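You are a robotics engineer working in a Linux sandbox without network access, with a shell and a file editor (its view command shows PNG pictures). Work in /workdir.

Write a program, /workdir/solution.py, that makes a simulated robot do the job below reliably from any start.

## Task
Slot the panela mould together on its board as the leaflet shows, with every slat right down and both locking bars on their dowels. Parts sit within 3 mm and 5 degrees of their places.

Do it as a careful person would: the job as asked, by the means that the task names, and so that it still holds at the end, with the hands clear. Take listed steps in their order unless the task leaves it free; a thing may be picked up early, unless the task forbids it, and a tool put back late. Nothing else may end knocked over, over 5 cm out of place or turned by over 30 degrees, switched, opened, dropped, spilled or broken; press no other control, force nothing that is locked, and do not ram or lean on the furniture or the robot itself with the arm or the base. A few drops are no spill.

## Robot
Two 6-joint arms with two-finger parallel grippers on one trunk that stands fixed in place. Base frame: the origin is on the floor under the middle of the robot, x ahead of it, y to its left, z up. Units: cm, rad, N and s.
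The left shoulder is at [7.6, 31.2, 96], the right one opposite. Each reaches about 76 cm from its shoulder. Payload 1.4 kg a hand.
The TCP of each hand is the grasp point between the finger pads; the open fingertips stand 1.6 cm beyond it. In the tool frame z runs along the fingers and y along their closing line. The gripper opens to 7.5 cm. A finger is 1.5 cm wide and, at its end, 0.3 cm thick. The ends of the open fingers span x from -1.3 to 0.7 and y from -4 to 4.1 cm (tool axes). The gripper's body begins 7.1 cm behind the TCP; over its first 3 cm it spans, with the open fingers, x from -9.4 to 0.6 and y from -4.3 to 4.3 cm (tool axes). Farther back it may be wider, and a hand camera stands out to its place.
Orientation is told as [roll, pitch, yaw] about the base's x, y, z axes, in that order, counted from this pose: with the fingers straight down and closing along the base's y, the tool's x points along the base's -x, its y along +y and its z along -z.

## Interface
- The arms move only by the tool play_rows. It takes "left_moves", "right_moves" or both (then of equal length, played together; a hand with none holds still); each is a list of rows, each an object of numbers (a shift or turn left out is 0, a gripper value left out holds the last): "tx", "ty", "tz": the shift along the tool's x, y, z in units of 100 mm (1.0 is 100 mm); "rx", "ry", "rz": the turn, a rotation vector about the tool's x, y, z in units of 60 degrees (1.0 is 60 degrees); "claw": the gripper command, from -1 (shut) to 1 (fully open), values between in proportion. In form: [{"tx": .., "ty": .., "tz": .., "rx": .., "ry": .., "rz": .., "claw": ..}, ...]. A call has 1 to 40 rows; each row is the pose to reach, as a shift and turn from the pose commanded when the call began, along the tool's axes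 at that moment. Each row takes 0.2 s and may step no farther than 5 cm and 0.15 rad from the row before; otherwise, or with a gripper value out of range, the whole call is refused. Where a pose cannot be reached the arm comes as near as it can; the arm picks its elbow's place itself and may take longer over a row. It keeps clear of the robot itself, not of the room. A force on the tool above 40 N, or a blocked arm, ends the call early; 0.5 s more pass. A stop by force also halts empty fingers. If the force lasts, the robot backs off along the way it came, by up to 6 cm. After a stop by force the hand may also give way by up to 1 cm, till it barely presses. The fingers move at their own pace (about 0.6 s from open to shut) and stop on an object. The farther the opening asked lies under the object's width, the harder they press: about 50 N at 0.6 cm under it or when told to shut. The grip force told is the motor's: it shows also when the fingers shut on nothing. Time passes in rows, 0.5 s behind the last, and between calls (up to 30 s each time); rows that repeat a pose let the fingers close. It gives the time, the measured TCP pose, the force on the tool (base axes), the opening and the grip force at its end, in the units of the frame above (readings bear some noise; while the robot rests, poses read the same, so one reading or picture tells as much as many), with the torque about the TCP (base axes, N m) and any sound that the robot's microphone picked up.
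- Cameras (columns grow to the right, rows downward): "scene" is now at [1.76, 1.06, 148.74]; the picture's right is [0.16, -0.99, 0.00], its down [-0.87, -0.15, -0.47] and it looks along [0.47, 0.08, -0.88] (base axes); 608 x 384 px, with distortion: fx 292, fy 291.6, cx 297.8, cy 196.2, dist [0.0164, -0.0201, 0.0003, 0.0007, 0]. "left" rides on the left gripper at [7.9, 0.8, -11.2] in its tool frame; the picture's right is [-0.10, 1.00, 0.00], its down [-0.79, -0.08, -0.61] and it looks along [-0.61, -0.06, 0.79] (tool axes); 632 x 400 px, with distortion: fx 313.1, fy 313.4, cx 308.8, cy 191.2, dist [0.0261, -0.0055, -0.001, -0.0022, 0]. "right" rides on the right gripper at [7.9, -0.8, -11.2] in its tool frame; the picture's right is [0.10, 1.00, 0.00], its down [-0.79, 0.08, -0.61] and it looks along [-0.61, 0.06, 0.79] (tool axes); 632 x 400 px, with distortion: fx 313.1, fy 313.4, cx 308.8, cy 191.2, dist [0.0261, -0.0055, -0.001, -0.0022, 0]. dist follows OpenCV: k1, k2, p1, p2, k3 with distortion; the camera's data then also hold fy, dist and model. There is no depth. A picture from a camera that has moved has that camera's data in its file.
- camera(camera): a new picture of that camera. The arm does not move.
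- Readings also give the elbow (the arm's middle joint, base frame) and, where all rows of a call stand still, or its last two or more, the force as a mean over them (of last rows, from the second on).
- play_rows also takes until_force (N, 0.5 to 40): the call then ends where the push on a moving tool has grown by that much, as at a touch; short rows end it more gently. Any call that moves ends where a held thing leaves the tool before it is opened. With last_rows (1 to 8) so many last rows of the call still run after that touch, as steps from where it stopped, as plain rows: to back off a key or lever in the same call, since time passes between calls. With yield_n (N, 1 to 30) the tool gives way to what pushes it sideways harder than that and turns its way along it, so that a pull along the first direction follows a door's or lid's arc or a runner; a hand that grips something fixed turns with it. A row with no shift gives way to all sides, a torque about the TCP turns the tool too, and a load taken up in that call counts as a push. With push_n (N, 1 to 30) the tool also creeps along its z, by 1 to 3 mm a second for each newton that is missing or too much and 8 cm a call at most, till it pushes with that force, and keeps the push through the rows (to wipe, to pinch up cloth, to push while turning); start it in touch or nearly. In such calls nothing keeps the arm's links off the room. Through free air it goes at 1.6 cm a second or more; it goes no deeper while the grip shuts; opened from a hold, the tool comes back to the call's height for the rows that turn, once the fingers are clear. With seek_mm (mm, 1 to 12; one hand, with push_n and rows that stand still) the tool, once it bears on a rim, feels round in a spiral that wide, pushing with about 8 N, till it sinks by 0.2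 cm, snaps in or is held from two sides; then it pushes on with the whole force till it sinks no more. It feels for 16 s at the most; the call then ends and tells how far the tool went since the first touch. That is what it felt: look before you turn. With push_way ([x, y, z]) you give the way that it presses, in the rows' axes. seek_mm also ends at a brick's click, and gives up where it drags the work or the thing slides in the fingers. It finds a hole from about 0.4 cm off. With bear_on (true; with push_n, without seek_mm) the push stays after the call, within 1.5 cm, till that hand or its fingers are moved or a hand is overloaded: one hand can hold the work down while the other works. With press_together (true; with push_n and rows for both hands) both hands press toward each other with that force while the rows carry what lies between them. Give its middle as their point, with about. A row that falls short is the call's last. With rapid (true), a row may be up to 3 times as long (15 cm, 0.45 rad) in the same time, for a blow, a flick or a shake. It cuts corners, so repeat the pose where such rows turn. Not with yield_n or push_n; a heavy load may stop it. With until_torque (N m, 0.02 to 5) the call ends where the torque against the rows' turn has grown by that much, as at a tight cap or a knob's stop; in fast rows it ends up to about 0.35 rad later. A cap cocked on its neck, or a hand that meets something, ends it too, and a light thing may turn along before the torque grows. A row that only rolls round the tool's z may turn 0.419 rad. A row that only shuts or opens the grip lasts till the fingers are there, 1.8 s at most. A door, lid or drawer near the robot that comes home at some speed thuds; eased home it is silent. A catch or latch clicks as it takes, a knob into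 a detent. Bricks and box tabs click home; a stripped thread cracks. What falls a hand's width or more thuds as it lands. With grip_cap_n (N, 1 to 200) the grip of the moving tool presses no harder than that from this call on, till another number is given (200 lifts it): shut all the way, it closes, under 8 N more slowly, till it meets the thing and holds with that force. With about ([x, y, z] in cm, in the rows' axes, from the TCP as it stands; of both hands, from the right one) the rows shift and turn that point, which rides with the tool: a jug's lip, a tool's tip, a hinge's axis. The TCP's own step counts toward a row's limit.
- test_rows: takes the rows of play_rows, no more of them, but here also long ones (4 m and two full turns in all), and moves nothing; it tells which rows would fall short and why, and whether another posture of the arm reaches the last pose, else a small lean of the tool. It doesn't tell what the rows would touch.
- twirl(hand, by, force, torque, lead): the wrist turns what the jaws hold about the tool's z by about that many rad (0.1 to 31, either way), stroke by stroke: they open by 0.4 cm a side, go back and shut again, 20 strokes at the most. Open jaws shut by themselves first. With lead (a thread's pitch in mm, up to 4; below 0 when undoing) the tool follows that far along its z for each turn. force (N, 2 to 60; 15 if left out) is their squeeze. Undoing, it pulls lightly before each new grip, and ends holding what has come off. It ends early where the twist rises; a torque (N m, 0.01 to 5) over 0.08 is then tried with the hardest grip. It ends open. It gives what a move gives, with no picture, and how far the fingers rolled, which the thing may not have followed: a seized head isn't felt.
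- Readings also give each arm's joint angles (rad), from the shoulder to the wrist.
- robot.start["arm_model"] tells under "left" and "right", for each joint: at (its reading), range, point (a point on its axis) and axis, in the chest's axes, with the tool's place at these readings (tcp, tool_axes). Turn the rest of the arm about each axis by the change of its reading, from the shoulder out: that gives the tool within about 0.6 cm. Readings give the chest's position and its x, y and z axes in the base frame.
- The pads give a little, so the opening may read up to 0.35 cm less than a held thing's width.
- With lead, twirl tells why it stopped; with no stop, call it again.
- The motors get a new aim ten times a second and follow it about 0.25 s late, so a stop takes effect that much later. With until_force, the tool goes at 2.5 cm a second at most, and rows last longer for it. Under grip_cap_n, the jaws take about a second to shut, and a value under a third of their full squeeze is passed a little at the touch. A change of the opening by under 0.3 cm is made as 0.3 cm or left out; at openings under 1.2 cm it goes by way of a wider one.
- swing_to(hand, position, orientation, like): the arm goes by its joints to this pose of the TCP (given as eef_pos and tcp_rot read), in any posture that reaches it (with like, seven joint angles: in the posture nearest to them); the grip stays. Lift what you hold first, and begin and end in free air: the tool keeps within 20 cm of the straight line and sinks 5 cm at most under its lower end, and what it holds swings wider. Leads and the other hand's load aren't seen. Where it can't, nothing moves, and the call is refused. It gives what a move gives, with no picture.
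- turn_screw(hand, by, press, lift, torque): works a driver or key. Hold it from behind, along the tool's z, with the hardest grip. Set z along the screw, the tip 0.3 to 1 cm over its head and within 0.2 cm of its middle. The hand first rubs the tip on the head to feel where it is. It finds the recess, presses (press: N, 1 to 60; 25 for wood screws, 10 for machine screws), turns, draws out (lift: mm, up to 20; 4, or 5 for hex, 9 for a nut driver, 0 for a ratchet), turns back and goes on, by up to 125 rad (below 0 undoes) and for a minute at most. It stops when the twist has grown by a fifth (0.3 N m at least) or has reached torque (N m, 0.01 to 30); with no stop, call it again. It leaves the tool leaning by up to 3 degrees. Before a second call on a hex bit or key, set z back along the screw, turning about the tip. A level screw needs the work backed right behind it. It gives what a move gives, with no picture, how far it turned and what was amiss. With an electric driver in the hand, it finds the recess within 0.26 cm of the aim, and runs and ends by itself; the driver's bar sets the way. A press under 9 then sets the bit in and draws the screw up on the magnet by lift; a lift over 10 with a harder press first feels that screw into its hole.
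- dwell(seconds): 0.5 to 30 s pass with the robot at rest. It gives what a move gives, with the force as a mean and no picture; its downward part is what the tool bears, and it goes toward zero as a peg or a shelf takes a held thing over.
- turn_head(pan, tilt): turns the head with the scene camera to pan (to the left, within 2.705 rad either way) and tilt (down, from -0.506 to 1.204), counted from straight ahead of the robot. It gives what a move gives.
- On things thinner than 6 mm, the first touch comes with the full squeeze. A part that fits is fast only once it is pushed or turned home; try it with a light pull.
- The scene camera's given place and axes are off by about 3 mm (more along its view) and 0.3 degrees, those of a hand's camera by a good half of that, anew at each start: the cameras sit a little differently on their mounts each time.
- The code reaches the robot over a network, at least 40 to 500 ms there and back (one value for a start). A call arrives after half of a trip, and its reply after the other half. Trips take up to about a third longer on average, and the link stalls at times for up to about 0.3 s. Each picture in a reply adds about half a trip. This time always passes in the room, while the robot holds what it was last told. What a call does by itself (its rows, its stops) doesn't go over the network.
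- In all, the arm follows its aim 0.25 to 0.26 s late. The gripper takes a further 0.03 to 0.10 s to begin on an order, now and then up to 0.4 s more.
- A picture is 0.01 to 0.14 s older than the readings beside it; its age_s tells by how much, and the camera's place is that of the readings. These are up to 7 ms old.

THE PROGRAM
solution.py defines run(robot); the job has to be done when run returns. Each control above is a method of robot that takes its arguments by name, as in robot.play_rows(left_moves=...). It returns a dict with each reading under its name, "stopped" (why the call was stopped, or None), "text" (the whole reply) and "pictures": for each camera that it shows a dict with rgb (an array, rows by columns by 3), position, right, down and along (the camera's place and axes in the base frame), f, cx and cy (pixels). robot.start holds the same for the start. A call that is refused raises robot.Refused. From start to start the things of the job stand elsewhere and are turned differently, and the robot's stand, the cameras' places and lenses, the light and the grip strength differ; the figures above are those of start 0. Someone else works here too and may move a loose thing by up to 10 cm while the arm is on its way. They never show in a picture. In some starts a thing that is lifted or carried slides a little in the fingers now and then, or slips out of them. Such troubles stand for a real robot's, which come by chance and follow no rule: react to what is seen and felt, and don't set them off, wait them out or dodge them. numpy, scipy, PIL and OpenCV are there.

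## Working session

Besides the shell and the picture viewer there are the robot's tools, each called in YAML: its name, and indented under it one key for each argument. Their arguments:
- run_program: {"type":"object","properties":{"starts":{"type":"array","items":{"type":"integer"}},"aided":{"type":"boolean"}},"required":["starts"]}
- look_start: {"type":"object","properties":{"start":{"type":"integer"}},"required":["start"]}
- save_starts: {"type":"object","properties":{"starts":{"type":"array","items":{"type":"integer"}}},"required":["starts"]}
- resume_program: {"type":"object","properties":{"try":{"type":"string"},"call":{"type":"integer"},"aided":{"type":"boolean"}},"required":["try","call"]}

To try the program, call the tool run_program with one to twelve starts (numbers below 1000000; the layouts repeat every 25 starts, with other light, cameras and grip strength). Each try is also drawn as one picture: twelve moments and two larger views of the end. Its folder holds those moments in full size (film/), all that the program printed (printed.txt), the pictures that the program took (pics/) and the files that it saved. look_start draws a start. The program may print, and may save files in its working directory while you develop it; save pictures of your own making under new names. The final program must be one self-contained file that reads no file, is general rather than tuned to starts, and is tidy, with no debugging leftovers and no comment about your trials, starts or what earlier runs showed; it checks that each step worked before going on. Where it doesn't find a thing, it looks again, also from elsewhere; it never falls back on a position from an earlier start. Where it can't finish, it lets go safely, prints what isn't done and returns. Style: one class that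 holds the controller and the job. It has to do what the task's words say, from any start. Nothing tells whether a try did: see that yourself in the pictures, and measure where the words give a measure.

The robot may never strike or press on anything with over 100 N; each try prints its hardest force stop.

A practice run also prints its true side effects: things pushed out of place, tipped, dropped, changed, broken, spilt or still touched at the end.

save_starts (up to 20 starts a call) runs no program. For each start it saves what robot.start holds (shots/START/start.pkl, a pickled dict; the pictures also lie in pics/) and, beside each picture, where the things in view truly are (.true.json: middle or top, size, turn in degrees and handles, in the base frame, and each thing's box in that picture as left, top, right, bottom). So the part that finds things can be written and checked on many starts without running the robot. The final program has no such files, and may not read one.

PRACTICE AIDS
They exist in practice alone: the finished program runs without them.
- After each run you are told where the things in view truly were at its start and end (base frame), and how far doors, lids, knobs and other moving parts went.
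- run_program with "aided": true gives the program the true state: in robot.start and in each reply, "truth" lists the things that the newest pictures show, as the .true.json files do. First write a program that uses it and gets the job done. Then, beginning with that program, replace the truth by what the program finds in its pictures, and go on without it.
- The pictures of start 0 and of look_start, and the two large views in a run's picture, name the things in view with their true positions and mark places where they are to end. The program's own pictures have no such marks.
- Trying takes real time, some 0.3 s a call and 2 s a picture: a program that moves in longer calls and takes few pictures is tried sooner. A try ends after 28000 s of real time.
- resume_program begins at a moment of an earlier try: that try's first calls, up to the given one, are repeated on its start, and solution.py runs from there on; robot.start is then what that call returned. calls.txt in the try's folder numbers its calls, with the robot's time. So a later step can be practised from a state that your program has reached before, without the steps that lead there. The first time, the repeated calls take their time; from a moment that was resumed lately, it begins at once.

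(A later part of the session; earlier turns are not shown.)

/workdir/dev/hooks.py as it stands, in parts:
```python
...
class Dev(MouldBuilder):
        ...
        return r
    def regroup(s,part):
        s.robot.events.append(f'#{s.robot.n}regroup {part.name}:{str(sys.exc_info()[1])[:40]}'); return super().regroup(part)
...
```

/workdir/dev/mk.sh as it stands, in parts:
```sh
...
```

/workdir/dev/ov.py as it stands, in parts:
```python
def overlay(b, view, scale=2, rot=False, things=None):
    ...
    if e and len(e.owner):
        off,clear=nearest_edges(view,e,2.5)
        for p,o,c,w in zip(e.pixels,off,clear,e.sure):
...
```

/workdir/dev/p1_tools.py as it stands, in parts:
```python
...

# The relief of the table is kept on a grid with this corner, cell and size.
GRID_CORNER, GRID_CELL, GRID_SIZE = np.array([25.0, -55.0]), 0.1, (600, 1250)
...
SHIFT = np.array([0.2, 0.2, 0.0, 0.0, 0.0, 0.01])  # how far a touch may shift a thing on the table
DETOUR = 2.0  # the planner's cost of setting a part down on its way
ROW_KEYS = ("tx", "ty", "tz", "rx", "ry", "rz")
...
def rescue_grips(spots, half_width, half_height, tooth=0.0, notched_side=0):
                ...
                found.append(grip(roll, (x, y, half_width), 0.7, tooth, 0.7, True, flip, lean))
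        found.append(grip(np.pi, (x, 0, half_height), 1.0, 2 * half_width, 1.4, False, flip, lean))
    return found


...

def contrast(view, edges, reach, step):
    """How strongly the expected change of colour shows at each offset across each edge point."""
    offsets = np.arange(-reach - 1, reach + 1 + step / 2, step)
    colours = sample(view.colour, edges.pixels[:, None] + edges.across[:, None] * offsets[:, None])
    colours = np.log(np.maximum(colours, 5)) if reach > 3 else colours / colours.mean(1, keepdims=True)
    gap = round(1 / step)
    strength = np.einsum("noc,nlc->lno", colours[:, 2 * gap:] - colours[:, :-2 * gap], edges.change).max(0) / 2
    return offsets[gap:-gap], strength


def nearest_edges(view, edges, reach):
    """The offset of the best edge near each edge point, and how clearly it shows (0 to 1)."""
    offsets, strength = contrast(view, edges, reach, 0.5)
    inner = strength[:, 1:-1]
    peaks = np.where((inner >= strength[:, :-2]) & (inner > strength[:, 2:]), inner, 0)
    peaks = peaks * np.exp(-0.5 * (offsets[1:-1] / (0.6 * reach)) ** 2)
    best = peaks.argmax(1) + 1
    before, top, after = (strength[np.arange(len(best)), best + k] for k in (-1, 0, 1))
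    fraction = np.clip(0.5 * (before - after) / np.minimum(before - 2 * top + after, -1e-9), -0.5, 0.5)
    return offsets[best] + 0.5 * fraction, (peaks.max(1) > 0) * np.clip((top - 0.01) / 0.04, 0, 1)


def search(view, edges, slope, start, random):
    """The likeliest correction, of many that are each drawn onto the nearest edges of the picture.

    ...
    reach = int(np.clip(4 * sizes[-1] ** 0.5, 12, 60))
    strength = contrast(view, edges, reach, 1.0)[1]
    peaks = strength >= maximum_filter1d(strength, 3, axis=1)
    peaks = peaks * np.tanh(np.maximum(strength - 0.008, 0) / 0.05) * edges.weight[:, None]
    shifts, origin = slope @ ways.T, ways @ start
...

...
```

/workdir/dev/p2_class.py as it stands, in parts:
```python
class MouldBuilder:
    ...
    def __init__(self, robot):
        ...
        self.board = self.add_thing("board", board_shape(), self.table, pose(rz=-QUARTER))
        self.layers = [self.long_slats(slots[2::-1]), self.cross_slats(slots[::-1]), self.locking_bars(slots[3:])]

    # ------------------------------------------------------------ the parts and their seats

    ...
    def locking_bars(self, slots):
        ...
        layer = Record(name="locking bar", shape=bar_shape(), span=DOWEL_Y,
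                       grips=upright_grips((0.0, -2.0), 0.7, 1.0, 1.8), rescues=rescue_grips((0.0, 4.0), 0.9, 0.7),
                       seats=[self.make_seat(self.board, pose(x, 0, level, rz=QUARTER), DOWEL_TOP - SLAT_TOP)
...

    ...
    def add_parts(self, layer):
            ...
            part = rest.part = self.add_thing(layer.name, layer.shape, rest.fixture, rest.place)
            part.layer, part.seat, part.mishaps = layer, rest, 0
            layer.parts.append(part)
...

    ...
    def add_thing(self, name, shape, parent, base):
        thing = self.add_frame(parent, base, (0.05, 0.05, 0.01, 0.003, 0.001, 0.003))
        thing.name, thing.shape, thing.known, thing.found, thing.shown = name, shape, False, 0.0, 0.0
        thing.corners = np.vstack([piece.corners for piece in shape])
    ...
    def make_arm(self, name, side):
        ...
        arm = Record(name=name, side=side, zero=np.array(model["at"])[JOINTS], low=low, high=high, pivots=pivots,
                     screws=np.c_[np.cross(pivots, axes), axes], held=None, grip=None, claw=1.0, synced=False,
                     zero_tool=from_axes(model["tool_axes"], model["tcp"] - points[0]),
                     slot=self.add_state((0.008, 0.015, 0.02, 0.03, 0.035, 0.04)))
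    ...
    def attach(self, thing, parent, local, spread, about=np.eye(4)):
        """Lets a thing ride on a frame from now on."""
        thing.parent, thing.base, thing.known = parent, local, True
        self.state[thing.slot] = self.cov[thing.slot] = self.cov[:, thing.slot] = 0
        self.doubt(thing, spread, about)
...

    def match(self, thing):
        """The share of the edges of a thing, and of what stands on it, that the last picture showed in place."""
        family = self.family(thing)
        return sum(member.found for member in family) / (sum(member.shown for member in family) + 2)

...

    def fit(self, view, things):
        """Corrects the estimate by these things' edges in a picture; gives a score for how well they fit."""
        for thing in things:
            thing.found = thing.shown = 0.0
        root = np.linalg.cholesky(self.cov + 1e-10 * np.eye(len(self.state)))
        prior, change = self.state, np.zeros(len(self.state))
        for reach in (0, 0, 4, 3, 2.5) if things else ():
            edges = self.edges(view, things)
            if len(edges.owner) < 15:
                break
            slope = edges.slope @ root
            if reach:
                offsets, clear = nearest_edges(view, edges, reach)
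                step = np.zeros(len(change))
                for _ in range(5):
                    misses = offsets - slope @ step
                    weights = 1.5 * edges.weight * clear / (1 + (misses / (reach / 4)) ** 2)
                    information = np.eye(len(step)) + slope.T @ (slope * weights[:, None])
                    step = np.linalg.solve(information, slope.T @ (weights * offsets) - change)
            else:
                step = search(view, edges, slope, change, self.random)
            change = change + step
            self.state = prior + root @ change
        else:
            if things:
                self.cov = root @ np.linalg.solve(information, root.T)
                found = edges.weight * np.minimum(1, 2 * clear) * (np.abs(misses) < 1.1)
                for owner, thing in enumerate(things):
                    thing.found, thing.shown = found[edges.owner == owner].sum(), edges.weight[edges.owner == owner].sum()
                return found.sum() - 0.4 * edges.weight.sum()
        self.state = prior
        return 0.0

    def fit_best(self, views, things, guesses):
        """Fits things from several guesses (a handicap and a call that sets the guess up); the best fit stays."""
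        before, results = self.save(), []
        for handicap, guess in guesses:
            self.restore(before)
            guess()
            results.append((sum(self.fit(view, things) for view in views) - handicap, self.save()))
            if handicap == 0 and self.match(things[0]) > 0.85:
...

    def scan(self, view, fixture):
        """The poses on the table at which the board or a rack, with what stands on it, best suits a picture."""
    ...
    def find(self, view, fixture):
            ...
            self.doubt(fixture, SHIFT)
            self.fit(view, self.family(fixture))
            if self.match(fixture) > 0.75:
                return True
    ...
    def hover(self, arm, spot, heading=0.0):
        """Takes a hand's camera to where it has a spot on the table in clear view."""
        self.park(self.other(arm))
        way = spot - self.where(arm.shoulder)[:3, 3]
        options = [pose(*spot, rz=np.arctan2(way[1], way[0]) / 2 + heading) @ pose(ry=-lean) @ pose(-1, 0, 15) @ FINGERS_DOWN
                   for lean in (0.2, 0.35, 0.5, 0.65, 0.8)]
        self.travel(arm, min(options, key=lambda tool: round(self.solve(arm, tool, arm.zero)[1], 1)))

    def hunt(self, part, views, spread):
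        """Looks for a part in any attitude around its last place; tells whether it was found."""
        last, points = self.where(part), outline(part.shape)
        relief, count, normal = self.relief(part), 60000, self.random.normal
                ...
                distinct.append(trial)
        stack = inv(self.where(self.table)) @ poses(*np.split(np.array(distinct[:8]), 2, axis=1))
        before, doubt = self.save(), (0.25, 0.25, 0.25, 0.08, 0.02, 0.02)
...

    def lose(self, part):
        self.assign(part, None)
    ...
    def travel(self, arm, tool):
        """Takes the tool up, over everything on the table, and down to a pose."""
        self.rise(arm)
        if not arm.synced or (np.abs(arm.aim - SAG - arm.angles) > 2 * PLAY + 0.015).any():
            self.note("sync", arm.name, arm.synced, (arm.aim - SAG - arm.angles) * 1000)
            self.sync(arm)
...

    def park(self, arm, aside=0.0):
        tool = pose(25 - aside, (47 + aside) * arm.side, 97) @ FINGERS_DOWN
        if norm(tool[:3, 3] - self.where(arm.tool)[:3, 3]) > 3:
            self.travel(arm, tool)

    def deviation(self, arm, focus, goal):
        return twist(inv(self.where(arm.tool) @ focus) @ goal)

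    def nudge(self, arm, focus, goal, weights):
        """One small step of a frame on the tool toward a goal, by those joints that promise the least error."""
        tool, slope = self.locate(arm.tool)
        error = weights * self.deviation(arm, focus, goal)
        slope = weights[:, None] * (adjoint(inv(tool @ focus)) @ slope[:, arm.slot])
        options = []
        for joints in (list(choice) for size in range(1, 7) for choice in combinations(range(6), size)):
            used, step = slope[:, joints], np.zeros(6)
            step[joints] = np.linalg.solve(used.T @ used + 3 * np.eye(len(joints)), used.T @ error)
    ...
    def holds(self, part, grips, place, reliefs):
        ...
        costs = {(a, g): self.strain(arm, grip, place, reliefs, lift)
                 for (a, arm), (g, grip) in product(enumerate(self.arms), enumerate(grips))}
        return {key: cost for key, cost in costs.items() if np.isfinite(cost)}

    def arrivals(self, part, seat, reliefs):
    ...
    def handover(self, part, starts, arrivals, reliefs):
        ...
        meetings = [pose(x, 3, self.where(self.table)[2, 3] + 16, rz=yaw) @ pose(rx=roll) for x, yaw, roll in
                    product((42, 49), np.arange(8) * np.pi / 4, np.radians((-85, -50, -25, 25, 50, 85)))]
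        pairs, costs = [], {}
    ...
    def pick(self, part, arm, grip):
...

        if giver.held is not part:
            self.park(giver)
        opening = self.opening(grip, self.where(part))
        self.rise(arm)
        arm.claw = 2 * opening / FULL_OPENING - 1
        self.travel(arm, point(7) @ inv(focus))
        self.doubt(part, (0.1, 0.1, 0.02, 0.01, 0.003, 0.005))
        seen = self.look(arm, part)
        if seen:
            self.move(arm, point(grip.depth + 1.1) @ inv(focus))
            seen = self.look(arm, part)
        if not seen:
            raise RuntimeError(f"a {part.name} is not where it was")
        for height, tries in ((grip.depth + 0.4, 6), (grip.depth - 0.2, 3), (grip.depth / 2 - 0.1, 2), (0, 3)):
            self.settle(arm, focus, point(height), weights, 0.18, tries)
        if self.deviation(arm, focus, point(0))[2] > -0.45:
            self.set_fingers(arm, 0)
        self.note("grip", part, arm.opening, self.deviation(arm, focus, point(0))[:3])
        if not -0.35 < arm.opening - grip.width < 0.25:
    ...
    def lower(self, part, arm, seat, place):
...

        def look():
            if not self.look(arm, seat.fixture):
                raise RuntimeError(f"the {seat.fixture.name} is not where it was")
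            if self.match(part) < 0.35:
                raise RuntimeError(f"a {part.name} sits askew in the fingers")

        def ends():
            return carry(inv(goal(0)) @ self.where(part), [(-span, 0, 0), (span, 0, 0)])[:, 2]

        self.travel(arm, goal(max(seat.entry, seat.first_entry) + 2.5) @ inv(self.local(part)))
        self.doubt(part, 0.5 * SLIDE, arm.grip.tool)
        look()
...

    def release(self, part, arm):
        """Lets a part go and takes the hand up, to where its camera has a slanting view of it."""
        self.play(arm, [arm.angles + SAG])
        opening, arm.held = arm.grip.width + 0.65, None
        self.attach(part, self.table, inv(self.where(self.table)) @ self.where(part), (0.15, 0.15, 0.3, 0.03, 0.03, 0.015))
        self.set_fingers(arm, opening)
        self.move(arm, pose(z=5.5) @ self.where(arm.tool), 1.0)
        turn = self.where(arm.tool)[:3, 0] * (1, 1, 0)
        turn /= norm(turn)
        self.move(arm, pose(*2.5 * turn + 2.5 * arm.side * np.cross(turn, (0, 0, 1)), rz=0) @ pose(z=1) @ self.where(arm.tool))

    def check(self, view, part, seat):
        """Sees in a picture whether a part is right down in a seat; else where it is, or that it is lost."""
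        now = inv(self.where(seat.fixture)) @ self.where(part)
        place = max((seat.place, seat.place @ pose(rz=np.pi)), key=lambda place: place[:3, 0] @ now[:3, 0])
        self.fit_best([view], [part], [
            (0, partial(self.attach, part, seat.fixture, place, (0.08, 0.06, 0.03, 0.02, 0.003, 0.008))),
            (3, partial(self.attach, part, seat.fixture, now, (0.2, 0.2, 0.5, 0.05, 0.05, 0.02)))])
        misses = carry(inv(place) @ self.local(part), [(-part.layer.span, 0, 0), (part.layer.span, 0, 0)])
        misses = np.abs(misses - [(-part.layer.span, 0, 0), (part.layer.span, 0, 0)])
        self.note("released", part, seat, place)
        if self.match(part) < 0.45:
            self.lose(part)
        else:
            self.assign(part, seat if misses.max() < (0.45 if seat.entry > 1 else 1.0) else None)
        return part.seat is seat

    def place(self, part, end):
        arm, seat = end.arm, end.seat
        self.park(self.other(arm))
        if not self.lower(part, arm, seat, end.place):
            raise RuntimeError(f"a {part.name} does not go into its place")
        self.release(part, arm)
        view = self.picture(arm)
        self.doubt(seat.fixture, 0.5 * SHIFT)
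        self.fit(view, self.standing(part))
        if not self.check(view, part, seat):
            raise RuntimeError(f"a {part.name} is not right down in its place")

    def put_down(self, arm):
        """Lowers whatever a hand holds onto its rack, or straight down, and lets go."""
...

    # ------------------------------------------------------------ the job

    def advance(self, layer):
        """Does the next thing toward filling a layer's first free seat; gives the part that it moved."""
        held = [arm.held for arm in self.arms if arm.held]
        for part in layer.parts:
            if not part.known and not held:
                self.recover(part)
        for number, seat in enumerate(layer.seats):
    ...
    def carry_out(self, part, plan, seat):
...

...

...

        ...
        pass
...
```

View /workdir/pics/o.png

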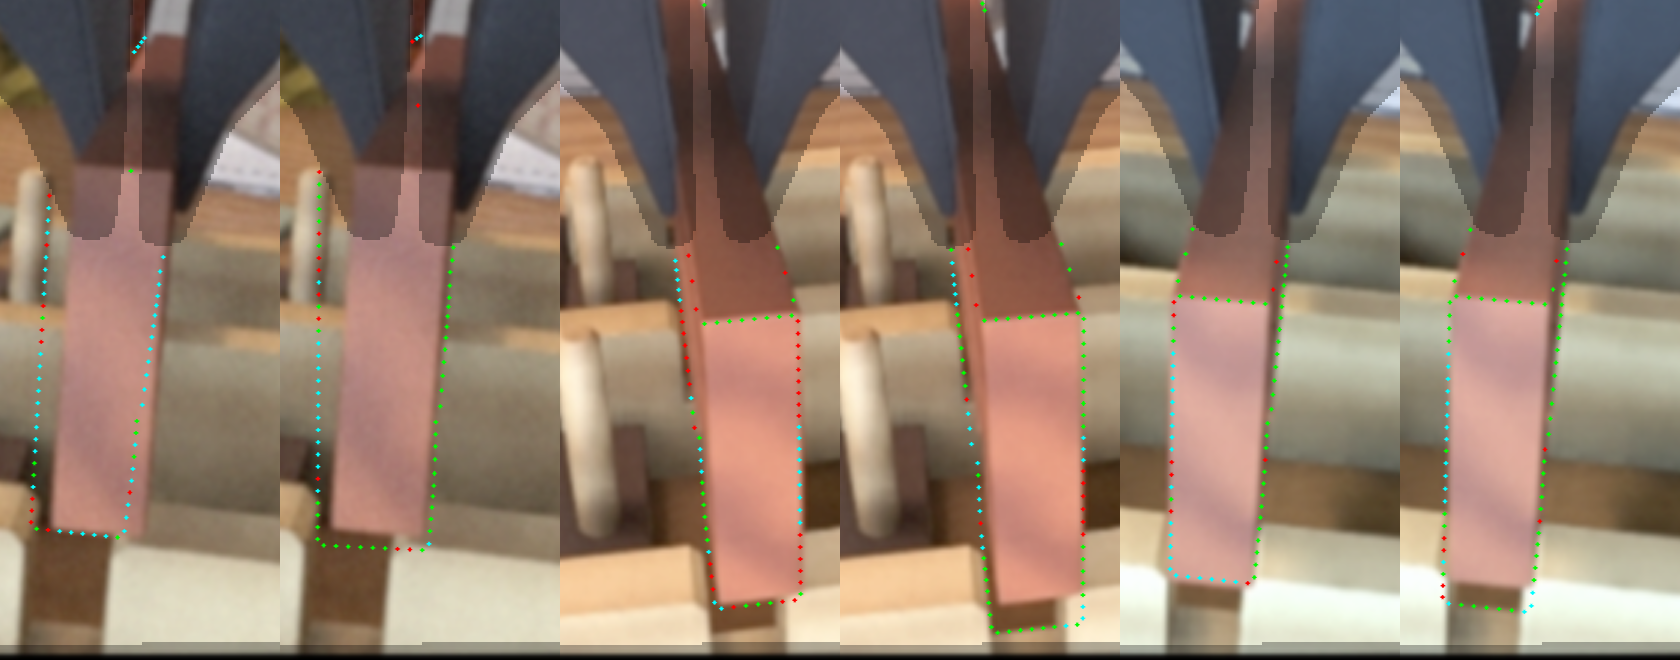

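```bash
cd /workdir/dev; cp p1_tools.py v2_tools.py; cp p2_class.py v2_class.py; cat > /tmp/ed.py <<'EOF'
import re
def sub(s,a,b,n=1):
    assert s.count(a)>=1,a
    assert n!=1 or s.count(a)==1,('many',a)
    return s.replace(a,b)
def between(s,a,b,new):
    i=s.index(a); j=s.index(b,i); return s[:i]+new+s[j:]
EOF
cat > /tmp/e1.py <<'EOF'
exec(open('/tmp/ed.py').read())
s=open('/workdir/dev/p1_tools.py').read()
s=between(s,'def contrast(','def search(','''def contrast(view, edges, reach, step):
    """The strength of the edge at each offset across each edge point, and less trust where its colours surprise."""
    offsets = np.arange(-reach - 1, reach + 1 + step / 2, step)
    colours = sample(view.colour, edges.pixels[:, None] + edges.across[:, None] * offsets[:, None])
    colours = np.log(np.maximum(colours, 5)) if reach > 3 else colours / colours.mean(1, keepdims=True)
    gap = round(1 / step)
    change = (colours[:, 2 * gap:] - colours[:, :-2 * gap]) / 2
    expected, any_kind = np.einsum("noc,nlc->lno", change, edges.change).max(0), ANY * norm(change, axis=2) - FLOOR
    return offsets[gap:-gap], np.maximum(expected, any_kind), np.where(expected > 0.5 * any_kind, 1.0, TRUST)


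def nearest_edges(view, edges, reach):
    """The offset of the best edge near each edge point, how clearly it shows (0 to 1), and the trust in it."""
    offsets, strength, trust = contrast(view, edges, reach, 0.5)
    inner = strength[:, 1:-1]
    peaks = np.where((inner >= strength[:, :-2]) & (inner > strength[:, 2:]), np.tanh(inner / SAT), 0)
    peaks = peaks * trust[:, 1:-1] * np.exp(-0.5 * (offsets[1:-1] / (0.6 * reach)) ** 2)
    rows, best = np.arange(len(peaks)), peaks.argmax(1) + 1
    before, top, after = (strength[rows, best + k] for k in (-1, 0, 1))
    fraction = np.clip(0.5 * (before - after) / np.minimum(before - 2 * top + after, -1e-9), -0.5, 0.5)
    return offsets[best] + 0.5 * fraction, (peaks.max(1) > 0) * np.clip((top - 0.01) / 0.04, 0, 1), trust[rows, best]


''')
s=sub(s,'''    strength = contrast(view, edges, reach, 1.0)[1]
    peaks = strength >= maximum_filter1d(strength, 3, axis=1)
    peaks = peaks * np.tanh''','''    _, strength, trust = contrast(view, edges, reach, 1.0)
    peaks = strength >= maximum_filter1d(strength, 3, axis=1)
    peaks = peaks * trust * np.tanh''')
s=sub(s,'# The relief of the table','ANY, FLOOR, TRUST, SAT = 0.5, 0.005, 0.65, 0.15\n\n# The relief of the table')
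s=sub(s,'''        found.append(grip(np.pi, (x, 0, half_height), 1.0, 2 * half_width, 1.4, False, flip, lean))
''','''        found += [grip(roll, (x, 0, half_height), 1.0, 2 * half_width, 1.0, False, flip, lean) for roll in (np.pi, 2 * np.pi)]
''')
s=sub(s,'''DETOUR = 2.0 ''','''SEATED = (0.08, 0.06, 0.03, 0.02, 0.003, 0.008)  # the play of a part in its seat
DETOUR = 2.0 ''')
open('/workdir/dev/p1_tools.py','w').write(s)

s=open('/workdir/dev/p2_class.py').read()
s=between(s,'    def fit(self, view, things):','    def scan(','''    def fit(self, view, things):
        """Corrects the estimate by these things' edges in a picture, and counts those that are shown and found."""
        root = np.linalg.cholesky(self.cov + 1e-10 * np.eye(len(self.state)))
        prior, change = self.state, np.zeros(len(self.state))
        for reach in (0, 0, 4, 3, 2.5):
            edges = self.edges(view, things)
            if len(edges.owner) < 15:
                self.state = prior
                return
            slope = edges.slope @ root
            if reach:
                offsets, clear, trust = nearest_edges(view, edges, reach)
                step = np.zeros(len(change))
                for _ in range(5):
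                    misses = offsets - slope @ step
                    weights = 1.5 * edges.weight * clear * trust / (1 + (misses / (reach / 4)) ** 2)
                    information = np.eye(len(step)) + slope.T @ (slope * weights[:, None])
                    step = np.linalg.solve(information, slope.T @ (weights * offsets) - change)
            else:
                step = search(view, edges, slope, change, self.random)
            change = change + step
            self.state = prior + root @ change
        self.cov = root @ np.linalg.solve(information, root.T)
        found = edges.weight * np.minimum(1, 2 * clear) * trust * (np.abs(misses) < 1.1)
        for owner, thing in enumerate(things):
            thing.found += found[edges.owner == owner].sum()
            thing.shown += edges.weight[edges.owner == owner].sum()

    def fit_best(self, views, things, guesses=((0, lambda: None),)):
        """Fits things from several guesses (a handicap and a call that sets the guess up); the best fit stays."""
        for thing in things:
            thing.found = thing.shown = 0.0
        before, results = self.save(), []
        for handicap, guess in guesses:
            self.restore(before)
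            guess()
            for view in views:
                self.fit(view, things)
            results.append((sum(thing.found - 0.45 * thing.shown for thing in things) - handicap, self.save()))
            if handicap == 0 and self.match(things[0]) > 0.82:
                break
        self.restore(max(results, key=lambda result: result[0])[1])

    def sight(self, arm, target, apart=None):
        """A picture from a hand's camera, fitted to what stands on the table; None if the target isn't in place."""
        view, things = self.picture(arm), [target] + self.standing(target, apart)
        for fixture in (self.board, self.long_rack, self.cross_rack):
            self.doubt(fixture, 0.1 * SHIFT)
        before = self.save()

        def loosen():
            self.doubt(arm.wrist, (0.3, 0.3, 0.3, 0.015, 0.015, 0.015))
            self.doubt(target, 1.5 * SHIFT)

        self.fit_best([view], things, [(0, lambda: None), (4, loosen)])
        if self.match(target, apart) < 0.55:
            self.note("mismatch", target, self.match(target, apart), arm.name)
            self.restore(before)
            return None
        for thing in things:
            if thing.shown > 20:
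                thing.absences = thing.absences + 1 if thing.found < 0.4 * thing.shown else 0
        return view

    def look(self, arm, target, apart=None):
        """Corrects the estimate by a hand's camera, and by the other's if that watches; gives their pictures."""
        views = [self.sight(arm, target, apart)]
        if not views[0]:
            raise RuntimeError(f"a {target.name} is not where it was")
        if self.other(arm).watching and (side_view := self.sight(self.other(arm), target, apart)):
            views.insert(0, side_view)
        if arm.held:
            self.doubt(arm.held, 0.1 * SLIDE, arm.grip.tool)
            self.fit_best(views, [arm.held], [(0, lambda: None)] + [
                (2 * size, partial(self.doubt, arm.held, size * SLIDE, arm.grip.tool)) for size in (1, 3)])
        return views

''')
s=sub(s,'''    def match(self, thing):
        """The share of the edges of a thing, and of what stands on it, that the last picture showed in place."""
        family = self.family(thing)
''','''    def match(self, thing, apart=None):
        """The share of the edges of a thing, and of what stands on it, that the last fit found in place."""
        family = [member for member in self.family(thing) if member is not apart]
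''')
s=sub(s,"thing.known, thing.found, thing.shown = name, shape, False, 0.0, 0.0","thing.known = name, shape, False\n        thing.found = thing.shown = thing.absences = 0")
s=sub(s,'''        thing.parent, thing.base, thing.known = parent, local, True
''','''        thing.parent, thing.base, thing.known, thing.absences = parent, local, True, 0
''')
s=sub(s,"held=None, grip=None, claw=1.0, synced=False,","held=None, grip=None, claw=1.0,\n                     synced=False, watching=False,")
s=sub(s,'''            self.fit(view, self.family(fixture))
            if self.match(fixture) > 0.75:''','''            self.fit_best([view], self.family(fixture))
            if self.match(fixture) > 0.75:''')
s=between(s,'    def hunt(','        last, points =','''    def watch(self, arm, spot):
        """Sets a hand's camera to see a spot from that arm's side, clear of the other hand, if it reaches there."""
        for turn, lean in product((1.45, 1.2), (0.55, 0.7, 0.4)):
            tool = pose(*spot, rz=-arm.side * turn) @ pose(ry=-lean) @ pose(-8.5, 0, 23) @ FINGERS_DOWN
            if abs(tool[1, 3]) < 50 and self.solve(arm, tool, arm.zero)[1] < 0.3:
                self.rise(arm)
                arm.claw = 1.0
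                self.travel(arm, tool)
                arm.watching = True
                return

    def candidates(self, part, views, spread):
        """The poses on the table, in any attitude around its last place, at which a part best suits some pictures."""
''')
s=between(s,'        stack = inv(self.where(self.table)) @ poses(','    def lose(','''        return inv(self.where(self.table)) @ poses(*np.split(np.array(distinct[:8]), 2, axis=1))

    def hunt(self, part, views, spread):
        """Looks for a part in the free seats, else all around its last place; gives how well it was found."""
        seats = [seat for seat in part.layer.seats + part.layer.rests if seat.part is None]
        before = self.save()
        self.fit_best(views, [part], [(0, partial(self.attach, part, seat.fixture, seat.place, SEATED)) for seat in seats])
        if self.match(part) < 0.72:
            self.restore(before)
            self.fit_best(views, [part], [
                (1, partial(self.attach, part, self.table, place, (0.25, 0.25, 0.25, 0.08, 0.02, 0.02)))
                for place in self.candidates(part, views, spread)])
            if part.name == "locking bar" and self.where(part)[2, 2] < 0:
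                self.attach(part, self.table, self.local(part) @ pose(rx=np.pi), np.zeros(6))
            self.doubt(part, (0.1, 0.1, 0.1, 0.03, 0.005, 0.005))
        self.note("hunt", part, self.match(part), part.shown)
        return self.match(part)

    def backdrop(self, view):
        """Fixes a picture's camera in the room and masks the edges of the known parts in it."""
        self.fit_best([view], self.standing())
        view.frame, view.mount = None, self.where(view.frame) @ view.mount
        if parts := [part for part in self.parts if part.known and part.found > 0.5 * part.shown]:
            edges = self.edges(view, parts)
            along = 2 * edges.across[:, ::-1] * [-1, 1]
            strokes = np.rint(np.stack([edges.pixels - along, edges.pixels + along], axis=1)).astype(np.int32)
            cv2.polylines(view.hidden, list(strokes), False, 1, 2)
        return view

    def recover(self, part):
        """Finds a part that has fallen or been moved: from close by, else first with the head's camera."""
        last = self.local(part)
        for attempt in range(3):
            if attempt:
                self.survey([self.board])
                self.hunt(part, [self.backdrop(self.picture())], 8 * attempt)
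            spot, part.known = np.r_[self.where(part)[:2, 3], self.where(self.table)[2, 3] + 3], False
            arm, views = self.arms[0 if spot[1] > 0 else 1], []
            for heading in (-0.6, 0.6):
                self.hover(arm, spot, heading)
                views.append(self.backdrop(self.picture(arm)))
            if self.hunt(part, views, 4) > 0.66:
                seats = [seat for seat in part.layer.seats + part.layer.rests if seat.part is None]
                self.assign(part, next((seat for seat in seats if self.sits_in(part, seat)), None))
                return
            self.attach(part, self.table, last, np.zeros(6))
            part.known = False
        print(f"A {part.name} is not to be seen.")

    def sits_in(self, part, seat):
        ends = np.array([(-part.layer.span, 0, 0), (part.layer.span, 0, 0)])
        placed = carry(inv(self.where(seat.fixture) @ seat.place) @ self.where(part), ends)
        misses = placed - ends * np.sign(placed[1, 0])
        upright = self.where(part)[2, 2] > 0.9
        return upright and max(misses[:, 2].max(), np.abs(misses[:, :2]).max()) < (0.5 if seat.entry > 1 else 1.2)

''')
s=sub(s,'''        self.park(self.other(arm))
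        way = spot''','''        self.park(self.other(arm))
        self.rise(arm)
        arm.claw = 1.0
        way = spot''')
s=sub(s,'''        self.rise(arm)
        if not arm.synced or''','''        self.rise(arm)
        arm.watching = False
        if not arm.synced or''')
s=between(s,'    def park(','    def deviation(','''    def park(self, arm, aside=0.0):
        """Takes a hand out of the way: off the table, or over the rack on its side while it holds a part."""
        x, y, _ = self.where(self.long_rack if arm.side > 0 else self.cross_rack)[:3, 3]
        tool = (pose(x, y, 100) if arm.held else pose(25 - aside, (47 + aside) * arm.side, 97)) @ FINGERS_DOWN
        if arm.held:
            tool[:3, :3] = self.where(arm.tool)[:3, :3]
        if norm(tool[:3, 3] - self.where(arm.tool)[:3, 3]) > 3:
            self.travel(arm, tool)

    def make_way(self, arm, spot):
        """Parks a hand that is near to where the other is to work."""
        if arm.side * (self.where(arm.tool)[1, 3] - spot[1]) < 18:
            self.park(arm)
        arm.watching = False

''')
s=sub(s,'''                 for (a, arm), (g, grip) in product(enumerate(self.arms), enumerate(grips))}
''','''                 for (a, arm), (g, grip) in product(enumerate(self.arms), enumerate(grips))
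                 if (place @ grip.point)[2, 2] > 0.65}
''')
s=sub(s,"product((42, 49), np","product((45, 51), np")
s=between(s,"        if giver.held is not part:","        self.note(\"grip\"","""        if giver.held is not part:
            self.make_way(giver, point(0)[:3, 3])
        opening = self.opening(grip, self.where(part))
        self.rise(arm)
        arm.claw = 2 * opening / FULL_OPENING - 1
        self.travel(arm, point(7) @ inv(focus))
        self.doubt(part, (0.1, 0.1, 0.02, 0.01, 0.003, 0.005))
        self.look(arm, part)
        self.move(arm, point(grip.depth + 1.1) @ inv(focus))
        self.look(arm, part)
        for height, tries in ((grip.depth + 0.4, 6), (grip.depth - 0.2, 3), (grip.depth / 2 - 0.1, 2), (0, 3)):
            self.settle(arm, focus, point(height), weights, 0.18, tries)
            if self.deviation(arm, focus, point(height))[2] < -0.5:
                break
        else:
            self.set_fingers(arm, 0)
""")
s=between(s,"        def look():\n            if not self.look(arm, seat.fixture)","        def ends():","""        def look():
            self.look(arm, seat.fixture)
            if self.match(part) < 0.4:
                raise RuntimeError(f"a {part.name} sits askew in the fingers")

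""")
s=sub(s,'''        self.travel(arm, goal(max(seat.entry, seat.first_entry) + 2.5) @ inv(self.local(part)))
''','''        self.make_way(self.other(arm), goal(0)[:3, 3])
        self.travel(arm, goal(max(seat.entry, seat.first_entry) + 2.5) @ inv(self.local(part)))
        self.watch(self.other(arm), goal(2)[:3, 3])
''')
s=between(s,"    def release(","    # ------------------------------------------------------------ the job",'''    def release(self, part, arm):
        """Lets a part go and takes the hand up."""
        self.play(arm, [arm.angles + SAG])
        opening, arm.held = arm.grip.width + 0.65, None
        self.attach(part, self.table, inv(self.where(self.table)) @ self.where(part), (0.15, 0.15, 0.3, 0.03, 0.03, 0.015))
        self.set_fingers(arm, opening)
        self.move(arm, pose(z=6.5) @ self.where(arm.tool), 1.0)

    def check(self, views, part, seat):
        """Sees in pictures whether a part is right down in a seat; else where it is, or that it is lost."""
        now = inv(self.where(seat.fixture)) @ self.where(part)
        place = max((seat.place, seat.place @ pose(rz=np.pi)), key=lambda place: place[:3, 0] @ now[:3, 0])
        self.fit_best(views, [part], [
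            (0, partial(self.attach, part, seat.fixture, place, SEATED)),
            (4, partial(self.attach, part, seat.fixture, now, (0.2, 0.2, 0.5, 0.05, 0.05, 0.02)))])
        self.note("released", part, seat, place)
        if self.match(part) < 0.45:
            self.lose(part)
        else:
            self.assign(part, seat if self.sits_in(part, seat) else None)
        return part.seat is seat

    def place(self, part, end):
        """Sets a held part into a seat and checks it there."""
        arm, seat = end.arm, end.seat
        if not self.lower(part, arm, seat, end.place):
            raise RuntimeError(f"a {part.name} does not go into its place")
        self.release(part, arm)
        self.doubt(seat.fixture, 0.5 * SHIFT)
        if not self.check(self.look(arm, seat.fixture, part), part, seat):
            raise RuntimeError(f"a {part.name} is not right down in its place")

    def put_down(self, arm):
        """Lowers whatever a hand holds onto the lowest spot of the rack on its side, and lets go."""
        part, rack = arm.held, self.where(self.long_rack if arm.side > 0 else self.cross_rack)
        relief, points = self.relief(part), outline(part.shape)[:, 0]

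        def fall(tool):
            there = carry(tool @ self.local(part), points)
            return (there[:, 2] - height_at(relief, there)).min()

        self.park(self.other(arm))
        self.rise(arm)
        tool, middle = self.where(arm.tool), self.where(part)[:3, 3]
        options = [pose(*(spot - middle) * (1, 1, 0)) @ tool
                   for spot in carry(rack, [(0, y, 0) for y in np.arange(-2, 3) * RACK_PITCH])]
        self.travel(arm, max(options, key=lambda option: fall(option) - 3 * self.solve(arm, option, arm.zero)[1]))
        self.move(arm, pose(z=-fall(self.where(arm.tool))) @ self.where(arm.tool), 0.6)
        self.release(part, arm)
        self.lose(part)

''')
s=between(s,"    def advance(","        for number, seat in enumerate(layer.seats):",'''    def advance(self, layer):
        """Does the next thing toward filling a layer's seats, the first free one that can be served."""
        held = [arm.held for arm in self.arms if arm.held]
''')
s=sub(s,'''            if plan.meeting is not None:
                self.travel(plan.arm, plan.meeting @ plan.grip.tool)
                self.doubt(part, SLIDE, plan.grip.tool)
                self.look(plan.arm, self.board)
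''','''            if plan.meeting is not None:
                self.park(plan.end.arm)
                self.travel(plan.arm, plan.meeting @ plan.grip.tool)
                self.doubt(part, SLIDE, plan.grip.tool)
                self.fit_best([self.picture(plan.arm)], [part])
''')
s=sub(s,'''            print("Setback:", trouble)
            self.regroup(part)
''','''            print("Setback:", trouble)
            plan.grip.cost += 0.5
            self.regroup(part)
''')
s=between(s,"    def inspect(","    def note(",'''    def round_up(self):
        """Searches for the parts that are lost or that the last pictures did not show in their places."""
        if any(arm.held for arm in self.arms):
            return
        for part in self.parts:
            if part.known and part.absences >= 3:
                self.note("absent", part)
                self.lose(part)
        for part in self.parts:
            if not part.known and part.searches < 3:
                self.recover(part)
                part.searches = 0 if part.known else part.searches + 1

    def inspect(self):
        """Looks over the finished mould from both sides and checks every part once more."""
        views = []
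        for arm in self.arms:
            self.park(arm)
        for arm, x in zip(self.arms, (-4, 4)):
            self.watch(arm, (self.where(self.board) @ pose(x, 0, SLAT_TOP))[:3, 3])
            views.append(self.sight(arm, self.board))
        if not all(views):
            self.survey([self.board])
            return False
        for part in self.parts:
            self.fit_best(views, [part])
            if self.match(part) < 0.55:
                self.check(views, part, part.seat)
        return self.next_layer() is None

    def next_layer(self):
        return next((layer for layer in self.layers if not all(seat.part for seat in layer.seats)), None)

    def build(self):
        self.survey([self.board, self.long_rack, self.cross_rack])
        for arm, rack in zip(self.arms[::-1], (self.cross_rack, self.long_rack)):
            for heading in (0.0, 0.3, -0.3):
                self.hover(arm, self.where(rack)[:3, 3], heading)
                if self.sight(arm, rack):
                    break
                self.survey([rack])
        for _ in range(30):
            self.round_up()
            if layer := self.next_layer():
                self.advance(layer)
            elif self.inspect():
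                return

''')
s=sub(s,"part.layer, part.seat, part.mishaps = layer, rest, 0","part.layer, part.seat, part.mishaps, part.searches = layer, rest, 0, 0")
s=sub(s,'''self.locking_bars(slots[3:])]
''','''self.locking_bars(slots[3:])]
        self.parts = [part for layer in self.layers for part in layer.parts]
''')
s=sub(s,"rescue_grips((0.0, 4.0), 0.9, 0.7)","rescue_grips((-5.0, 0.0, 5.0), 0.9, 0.7)")
open('/workdir/dev/p2_class.py','w').write(s)
EOF
python3 /tmp/e1.py && sed -i 's/off,clear=nearest_edges/off,clear,_=nearest_edges/' ov.py && cat > bench.py <<'EOF'
exec(open('held.py').read())
import os
CACHE='/tmp/bench.pkl'
if not os.path.exists(CACHE):
    items=[]
    for run in ('007_start1','007_start2','007_start3','007_start4'):
        L=load(run); prev=None
        for i,sn in enumerate(L['snaps']):
            b,v,arm=restore(sn)
            if arm and arm.held and sn['where'][1]=='lower' and prev!='lower': items.append((run,i,sn,'held'))
            elif arm and sn['where'][0] in('inspect','place'): items.append((run,i,sn,'stand'))
            prev=sn['where'][1]
    pickle.dump(items,open(CACHE,'wb'))
items=pickle.load(open(CACHE,'rb'))
def fresh(sn,after=False):
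    b,v,arm=restore(sn,after)
    for t in b.things: t.absences=0
    for a in b.arms: a.watching=False
    b.picture=lambda arm=None:v
    return b,v,arm
for cfg in sys.argv[1:]:
    ANY,FLOOR,TRUST,SAT=eval(cfg); errs={}; good={}; bad=[]; rng=np.random.default_rng(1)
    for run,i,sn,kind in items:
        b,v,arm=fresh(sn,kind=='stand')
        if kind=='held':
            try: b.look(arm,b.board)
            except RuntimeError: print('mismatch',run,i); continue
            r=cmp(b,sn,arm)
            if r: errs.setdefault(arm.held.name,[]).append(np.r_[np.abs(r[0]),abs(abs(r[1])-r[2]),b.match(arm.held)])
        else:
            b.fit_best([v],b.standing())
            c=[t for t in b.standing() if t.shown>20 and hasattr(t,'layer')]
            for t in c: good.setdefault(t.name,[]).append(t.found/t.shown)
            if c:
                t=c[rng.integers(len(c))]; b.attach(t,t.parent,b.local(t)@pose(rng.normal()*1.5,rng.choice((-1,1))*2.6,1.0,rz=0.15),SEATED); b.fit_best([v],[t])
                if t.shown>15: bad.append(t.found/t.shown)
    print(cfg)
    for k,e in errs.items(): e=np.array(e); print('  ',k,len(e),'rms',np.sqrt((e[:,:4]**2).mean(0)),'max',e[:,:4].max(0),'match',np.percentile(e[:,4],(0,50)))
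    print('   good',{k[:5]:np.percentile(g,(2,10,50)).round(2).tolist() for k,g in good.items()},'bad',np.percentile(bad,(50,90,100)),flush=True)
EOF
export OMP_NUM_THREADS=1; python3 bench.py; (python3 bench.py "0,1,0.65,10" "0.5,0.005,0.65,0.15" > /tmp/a.txt 2>&1 & python3 bench.py "0.5,0.005,0.8,0.08" "0.7,0.01,0.65,0.3" > /tmp/b.txt 2>&1; wait); cat /tmp/a.txt /tmp/b.txt
```

```text
0,1,0.65,10
   long slat 12 rms [0.05 0.04 0.03 1.02] max [0.13 0.07 0.06 1.87] match [0.85 0.88]
   cross slat 26 rms [0.27 0.05 0.47 1.6 ] max [0.99 0.11 1.56 4.61] match [0.38 0.6 ]
   locking bar 4 rms [0.09 0.04 0.02 0.46] max [0.13 0.07 0.03 0.78] match [0.8  0.89]
   good {'long ': [0.8, 0.85, 0.94], 'cross': [0.57, 0.68, 0.83], 'locki': [0.4, 0.69, 0.77]} bad [0.3  0.44 0.47]
0.5,0.005,0.65,0.15
   long slat 12 rms [0.05 0.04 0.03 1.01] max [0.13 0.07 0.06 1.85] match [0.88 0.92]
   cross slat 26 rms [0.27 0.05 0.44 1.42] max [1.03 0.1  1.52 5.38] match [0.41 0.67]
   locking bar 4 rms [0.1  0.04 0.02 0.5 ] max [0.14 0.08 0.03 0.88] match [0.82 0.89]
   good {'long ': [0.84, 0.87, 0.94], 'cross': [0.58, 0.8, 0.88], 'locki': [0.5, 0.78, 0.84]} bad [0.33 0.46 0.47]
0.5,0.005,0.8,0.08
   long slat 12 rms [0.05 0.04 0.03 1.02] max [0.13 0.07 0.05 1.88] match [0.9  0.93]
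   cross slat 26 rms [0.27 0.05 0.37 1.6 ] max [1.02 0.09 1.48 5.66] match [0.62 0.73]
   locking bar 4 rms [0.08 0.04 0.02 0.48] max [0.13 0.08 0.03 0.83] match [0.88 0.9 ]
   good {'long ': [0.85, 0.88, 0.94], 'cross': [0.63, 0.84, 0.9], 'locki': [0.54, 0.8, 0.86]} bad [0.33 0.46 0.51]
0.7,0.01,0.65,0.3
   long slat 12 rms [0.05 0.04 0.03 1.01] max [0.13 0.07 0.06 1.84] match [0.89 0.92]
   cross slat 26 rms [0.28 0.05 0.42 1.41] max [1.01 0.1  1.46 5.78] match [0.39 0.66]
   locking bar 4 rms [0.11 0.04 0.02 0.49] max [0.17 0.07 0.03 0.88] match [0.8  0.89]
   good {'long ': [0.84, 0.88, 0.94], 'cross': [0.6, 0.79, 0.88], 'locki': [0.5, 0.77, 0.82]} bad [0.33 0.47 0.48]
```

```bash
cd /workdir/dev; sed -i "s/sn\['where'\]\[1\]=='lower' and prev!='lower'/sn['where'][1]=='lower' and prev=='pick'/" bench.py; rm /tmp/bench.pkl; python3 bench.py; export OMP_NUM_THREADS=1;  (python3 bench.py "0,1,0.65,10" "0.5,0.005,0.65,0.15" "0.7,0.005,0.8,0.08" > /tmp/a.txt 2>&1 & python3 bench.py "0.5,0.005,0.8,0.08" "0.5,0.005,0.9,0.05" "1.0,0.01,0.85,0.08" > /tmp/b.txt 2>&1; wait); cat /tmp/a.txt /tmp/b.txt | grep -v 'long slat\|locking bar'
```

```text
0,1,0.65,10
   cross slat 24 rms [0.17 0.05 0.3  1.31] max [0.6  0.11 1.25 3.78] match [0.38 0.6 ]
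   good {'long ': [0.8, 0.85, 0.94], 'cross': [0.57, 0.68, 0.83], 'locki': [0.4, 0.69, 0.77]} bad [0.3  0.44 0.47]
0.5,0.005,0.65,0.15
   cross slat 24 rms [0.14 0.05 0.27 0.6 ] max [0.44 0.1  1.22 1.73] match [0.41 0.68]
   good {'long ': [0.84, 0.87, 0.94], 'cross': [0.58, 0.8, 0.88], 'locki': [0.5, 0.78, 0.84]} bad [0.33 0.46 0.47]
0.7,0.005,0.8,0.08
   cross slat 24 rms [0.15 0.05 0.12 0.91] max [0.35 0.1  0.35 3.6 ] match [0.65 0.75]
   good {'long ': [0.85, 0.89, 0.95], 'cross': [0.58, 0.84, 0.9], 'locki': [0.54, 0.79, 0.85]} bad [0.35 0.47 0.59]
0.5,0.005,0.8,0.08
   cross slat 24 rms [0.13 0.05 0.13 0.92] max [0.35 0.09 0.35 3.59] match [0.65 0.73]
   good {'long ': [0.85, 0.88, 0.94], 'cross': [0.63, 0.84, 0.9], 'locki': [0.54, 0.8, 0.86]} bad [0.33 0.46 0.51]
0.5,0.005,0.9,0.05
   cross slat 24 rms [0.16 0.05 0.13 1.02] max [0.36 0.1  0.44 4.17] match [0.74 0.79]
   good {'long ': [0.84, 0.88, 0.95], 'cross': [0.62, 0.86, 0.92], 'locki': [0.56, 0.82, 0.88]} bad [0.35 0.47 0.58]
1.0,0.01,0.85,0.08
   cross slat 24 rms [0.15 0.06 0.15 0.59] max [0.34 0.2  0.57 1.57] match [0.69 0.77]
   good {'long ': [0.87, 0.9, 0.96], 'cross': [0.64, 0.85, 0.91], 'locki': [0.56, 0.81, 0.87]} bad [0.37 0.49 0.57]
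```

```bash
cd /workdir/dev; cat > /tmp/e2.py <<'EOF'
exec(open('/tmp/ed.py').read())
s=open('/workdir/dev/p1_tools.py').read()
s=sub(s,'ANY, FLOOR, TRUST, SAT = 0.5, 0.005, 0.65, 0.15\n\n','')
s=sub(s,'ANY * norm(change, axis=2) - FLOOR','0.5 * norm(change, axis=2) - 0.005')
s=sub(s,'1.0, TRUST)','1.0, 0.8)')
s=sub(s,'inner / SAT','inner / 0.08')
open('/workdir/dev/p1_tools.py','w').write(s)
EOF
python3 /tmp/e2.py; cat > /tmp/w.py <<'EOF'
exec(open('/workdir/dev/off_scene.py').read())
import os; os.chdir('/workdir/dev')
for st in (1,11,8):
    b=setup(st,True)
    b.rise=lambda a:None
    for arm in b.arms:
        out=[]
        for seat in [b.layers[0].seats[0],b.layers[0].seats[2]]+b.layers[1].seats[::2]+b.layers[2].seats:
            got=[]; b.travel=lambda a,t:got.append(t)
            b.watch(arm,(b.where(b.board)@seat.place@pose(z=2))[:3,3])
            out.append(f'{np.degrees(np.arctan2(-got[0][1,0],-got[0][0,0])):.0f}/{np.degrees(np.arccos(-got[0][2,2])):.0f}/e{b.solve(arm,got[0],arm.zero)[0][2]:.1f}' if got else '-')
        print(arm.name,out)
print(b.arms[0].low,b.arms[0].high)
EOF
python3 /tmp/w.py; sed -i 's/    def regroup(s,part):/    def watch(s,arm,spot):\n        super().watch(arm,spot)\n        if not arm.watching: print("   no lookout"); s.robot.events.append(f"#{s.robot.n}nolookout")\n    def regroup(s,part):/; s/if tag in(.mismatch.,.blocked.)/if tag in("mismatch","blocked","absent")/' hooks.py; ./mk.sh 1
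```

```text
1 74.32 6.7
left ['-83/40/e0.8', '-83/32/e1.6', '-83/32/e1.2', '-83/32/e1.2', '-83/32/e1.1', '-83/32/e0.9', '-69/32/e1.4']
right ['83/32/e0.5', '83/32/e1.6', '83/32/e1.1', '83/32/e1.2', '83/32/e1.1', '83/32/e1.0', '83/32/e0.8']
11 74.42 6.7
left ['-69/40/e0.9', '-83/32/e1.1', '-69/32/e1.0', '-69/32/e1.2', '-83/40/e0.7', '-83/40/e0.5', '-69/40/e1.0']
right ['69/40/e1.0', '83/32/e1.0', '83/40/e0.6', '83/40/e0.8', '83/40/e0.6', '69/32/e1.0', '69/40/e1.1']
8 74.24 6.5
left ['-83/40/e0.8', '-83/32/e1.6', '-83/32/e1.0', '-83/32/e1.2', '-83/32/e1.1', '-83/32/e0.9', '-69/32/e1.3']
right ['83/40/e0.8', '83/32/e1.5', '83/32/e0.9', '83/32/e1.1', '83/32/e1.1', '83/32/e1.0', '83/32/e0.6']
[-2.54 -1.5   0.45 -1.5   0.07 -2.02] [2.98 2.02 3.01 1.5  3.07 2.02]
```

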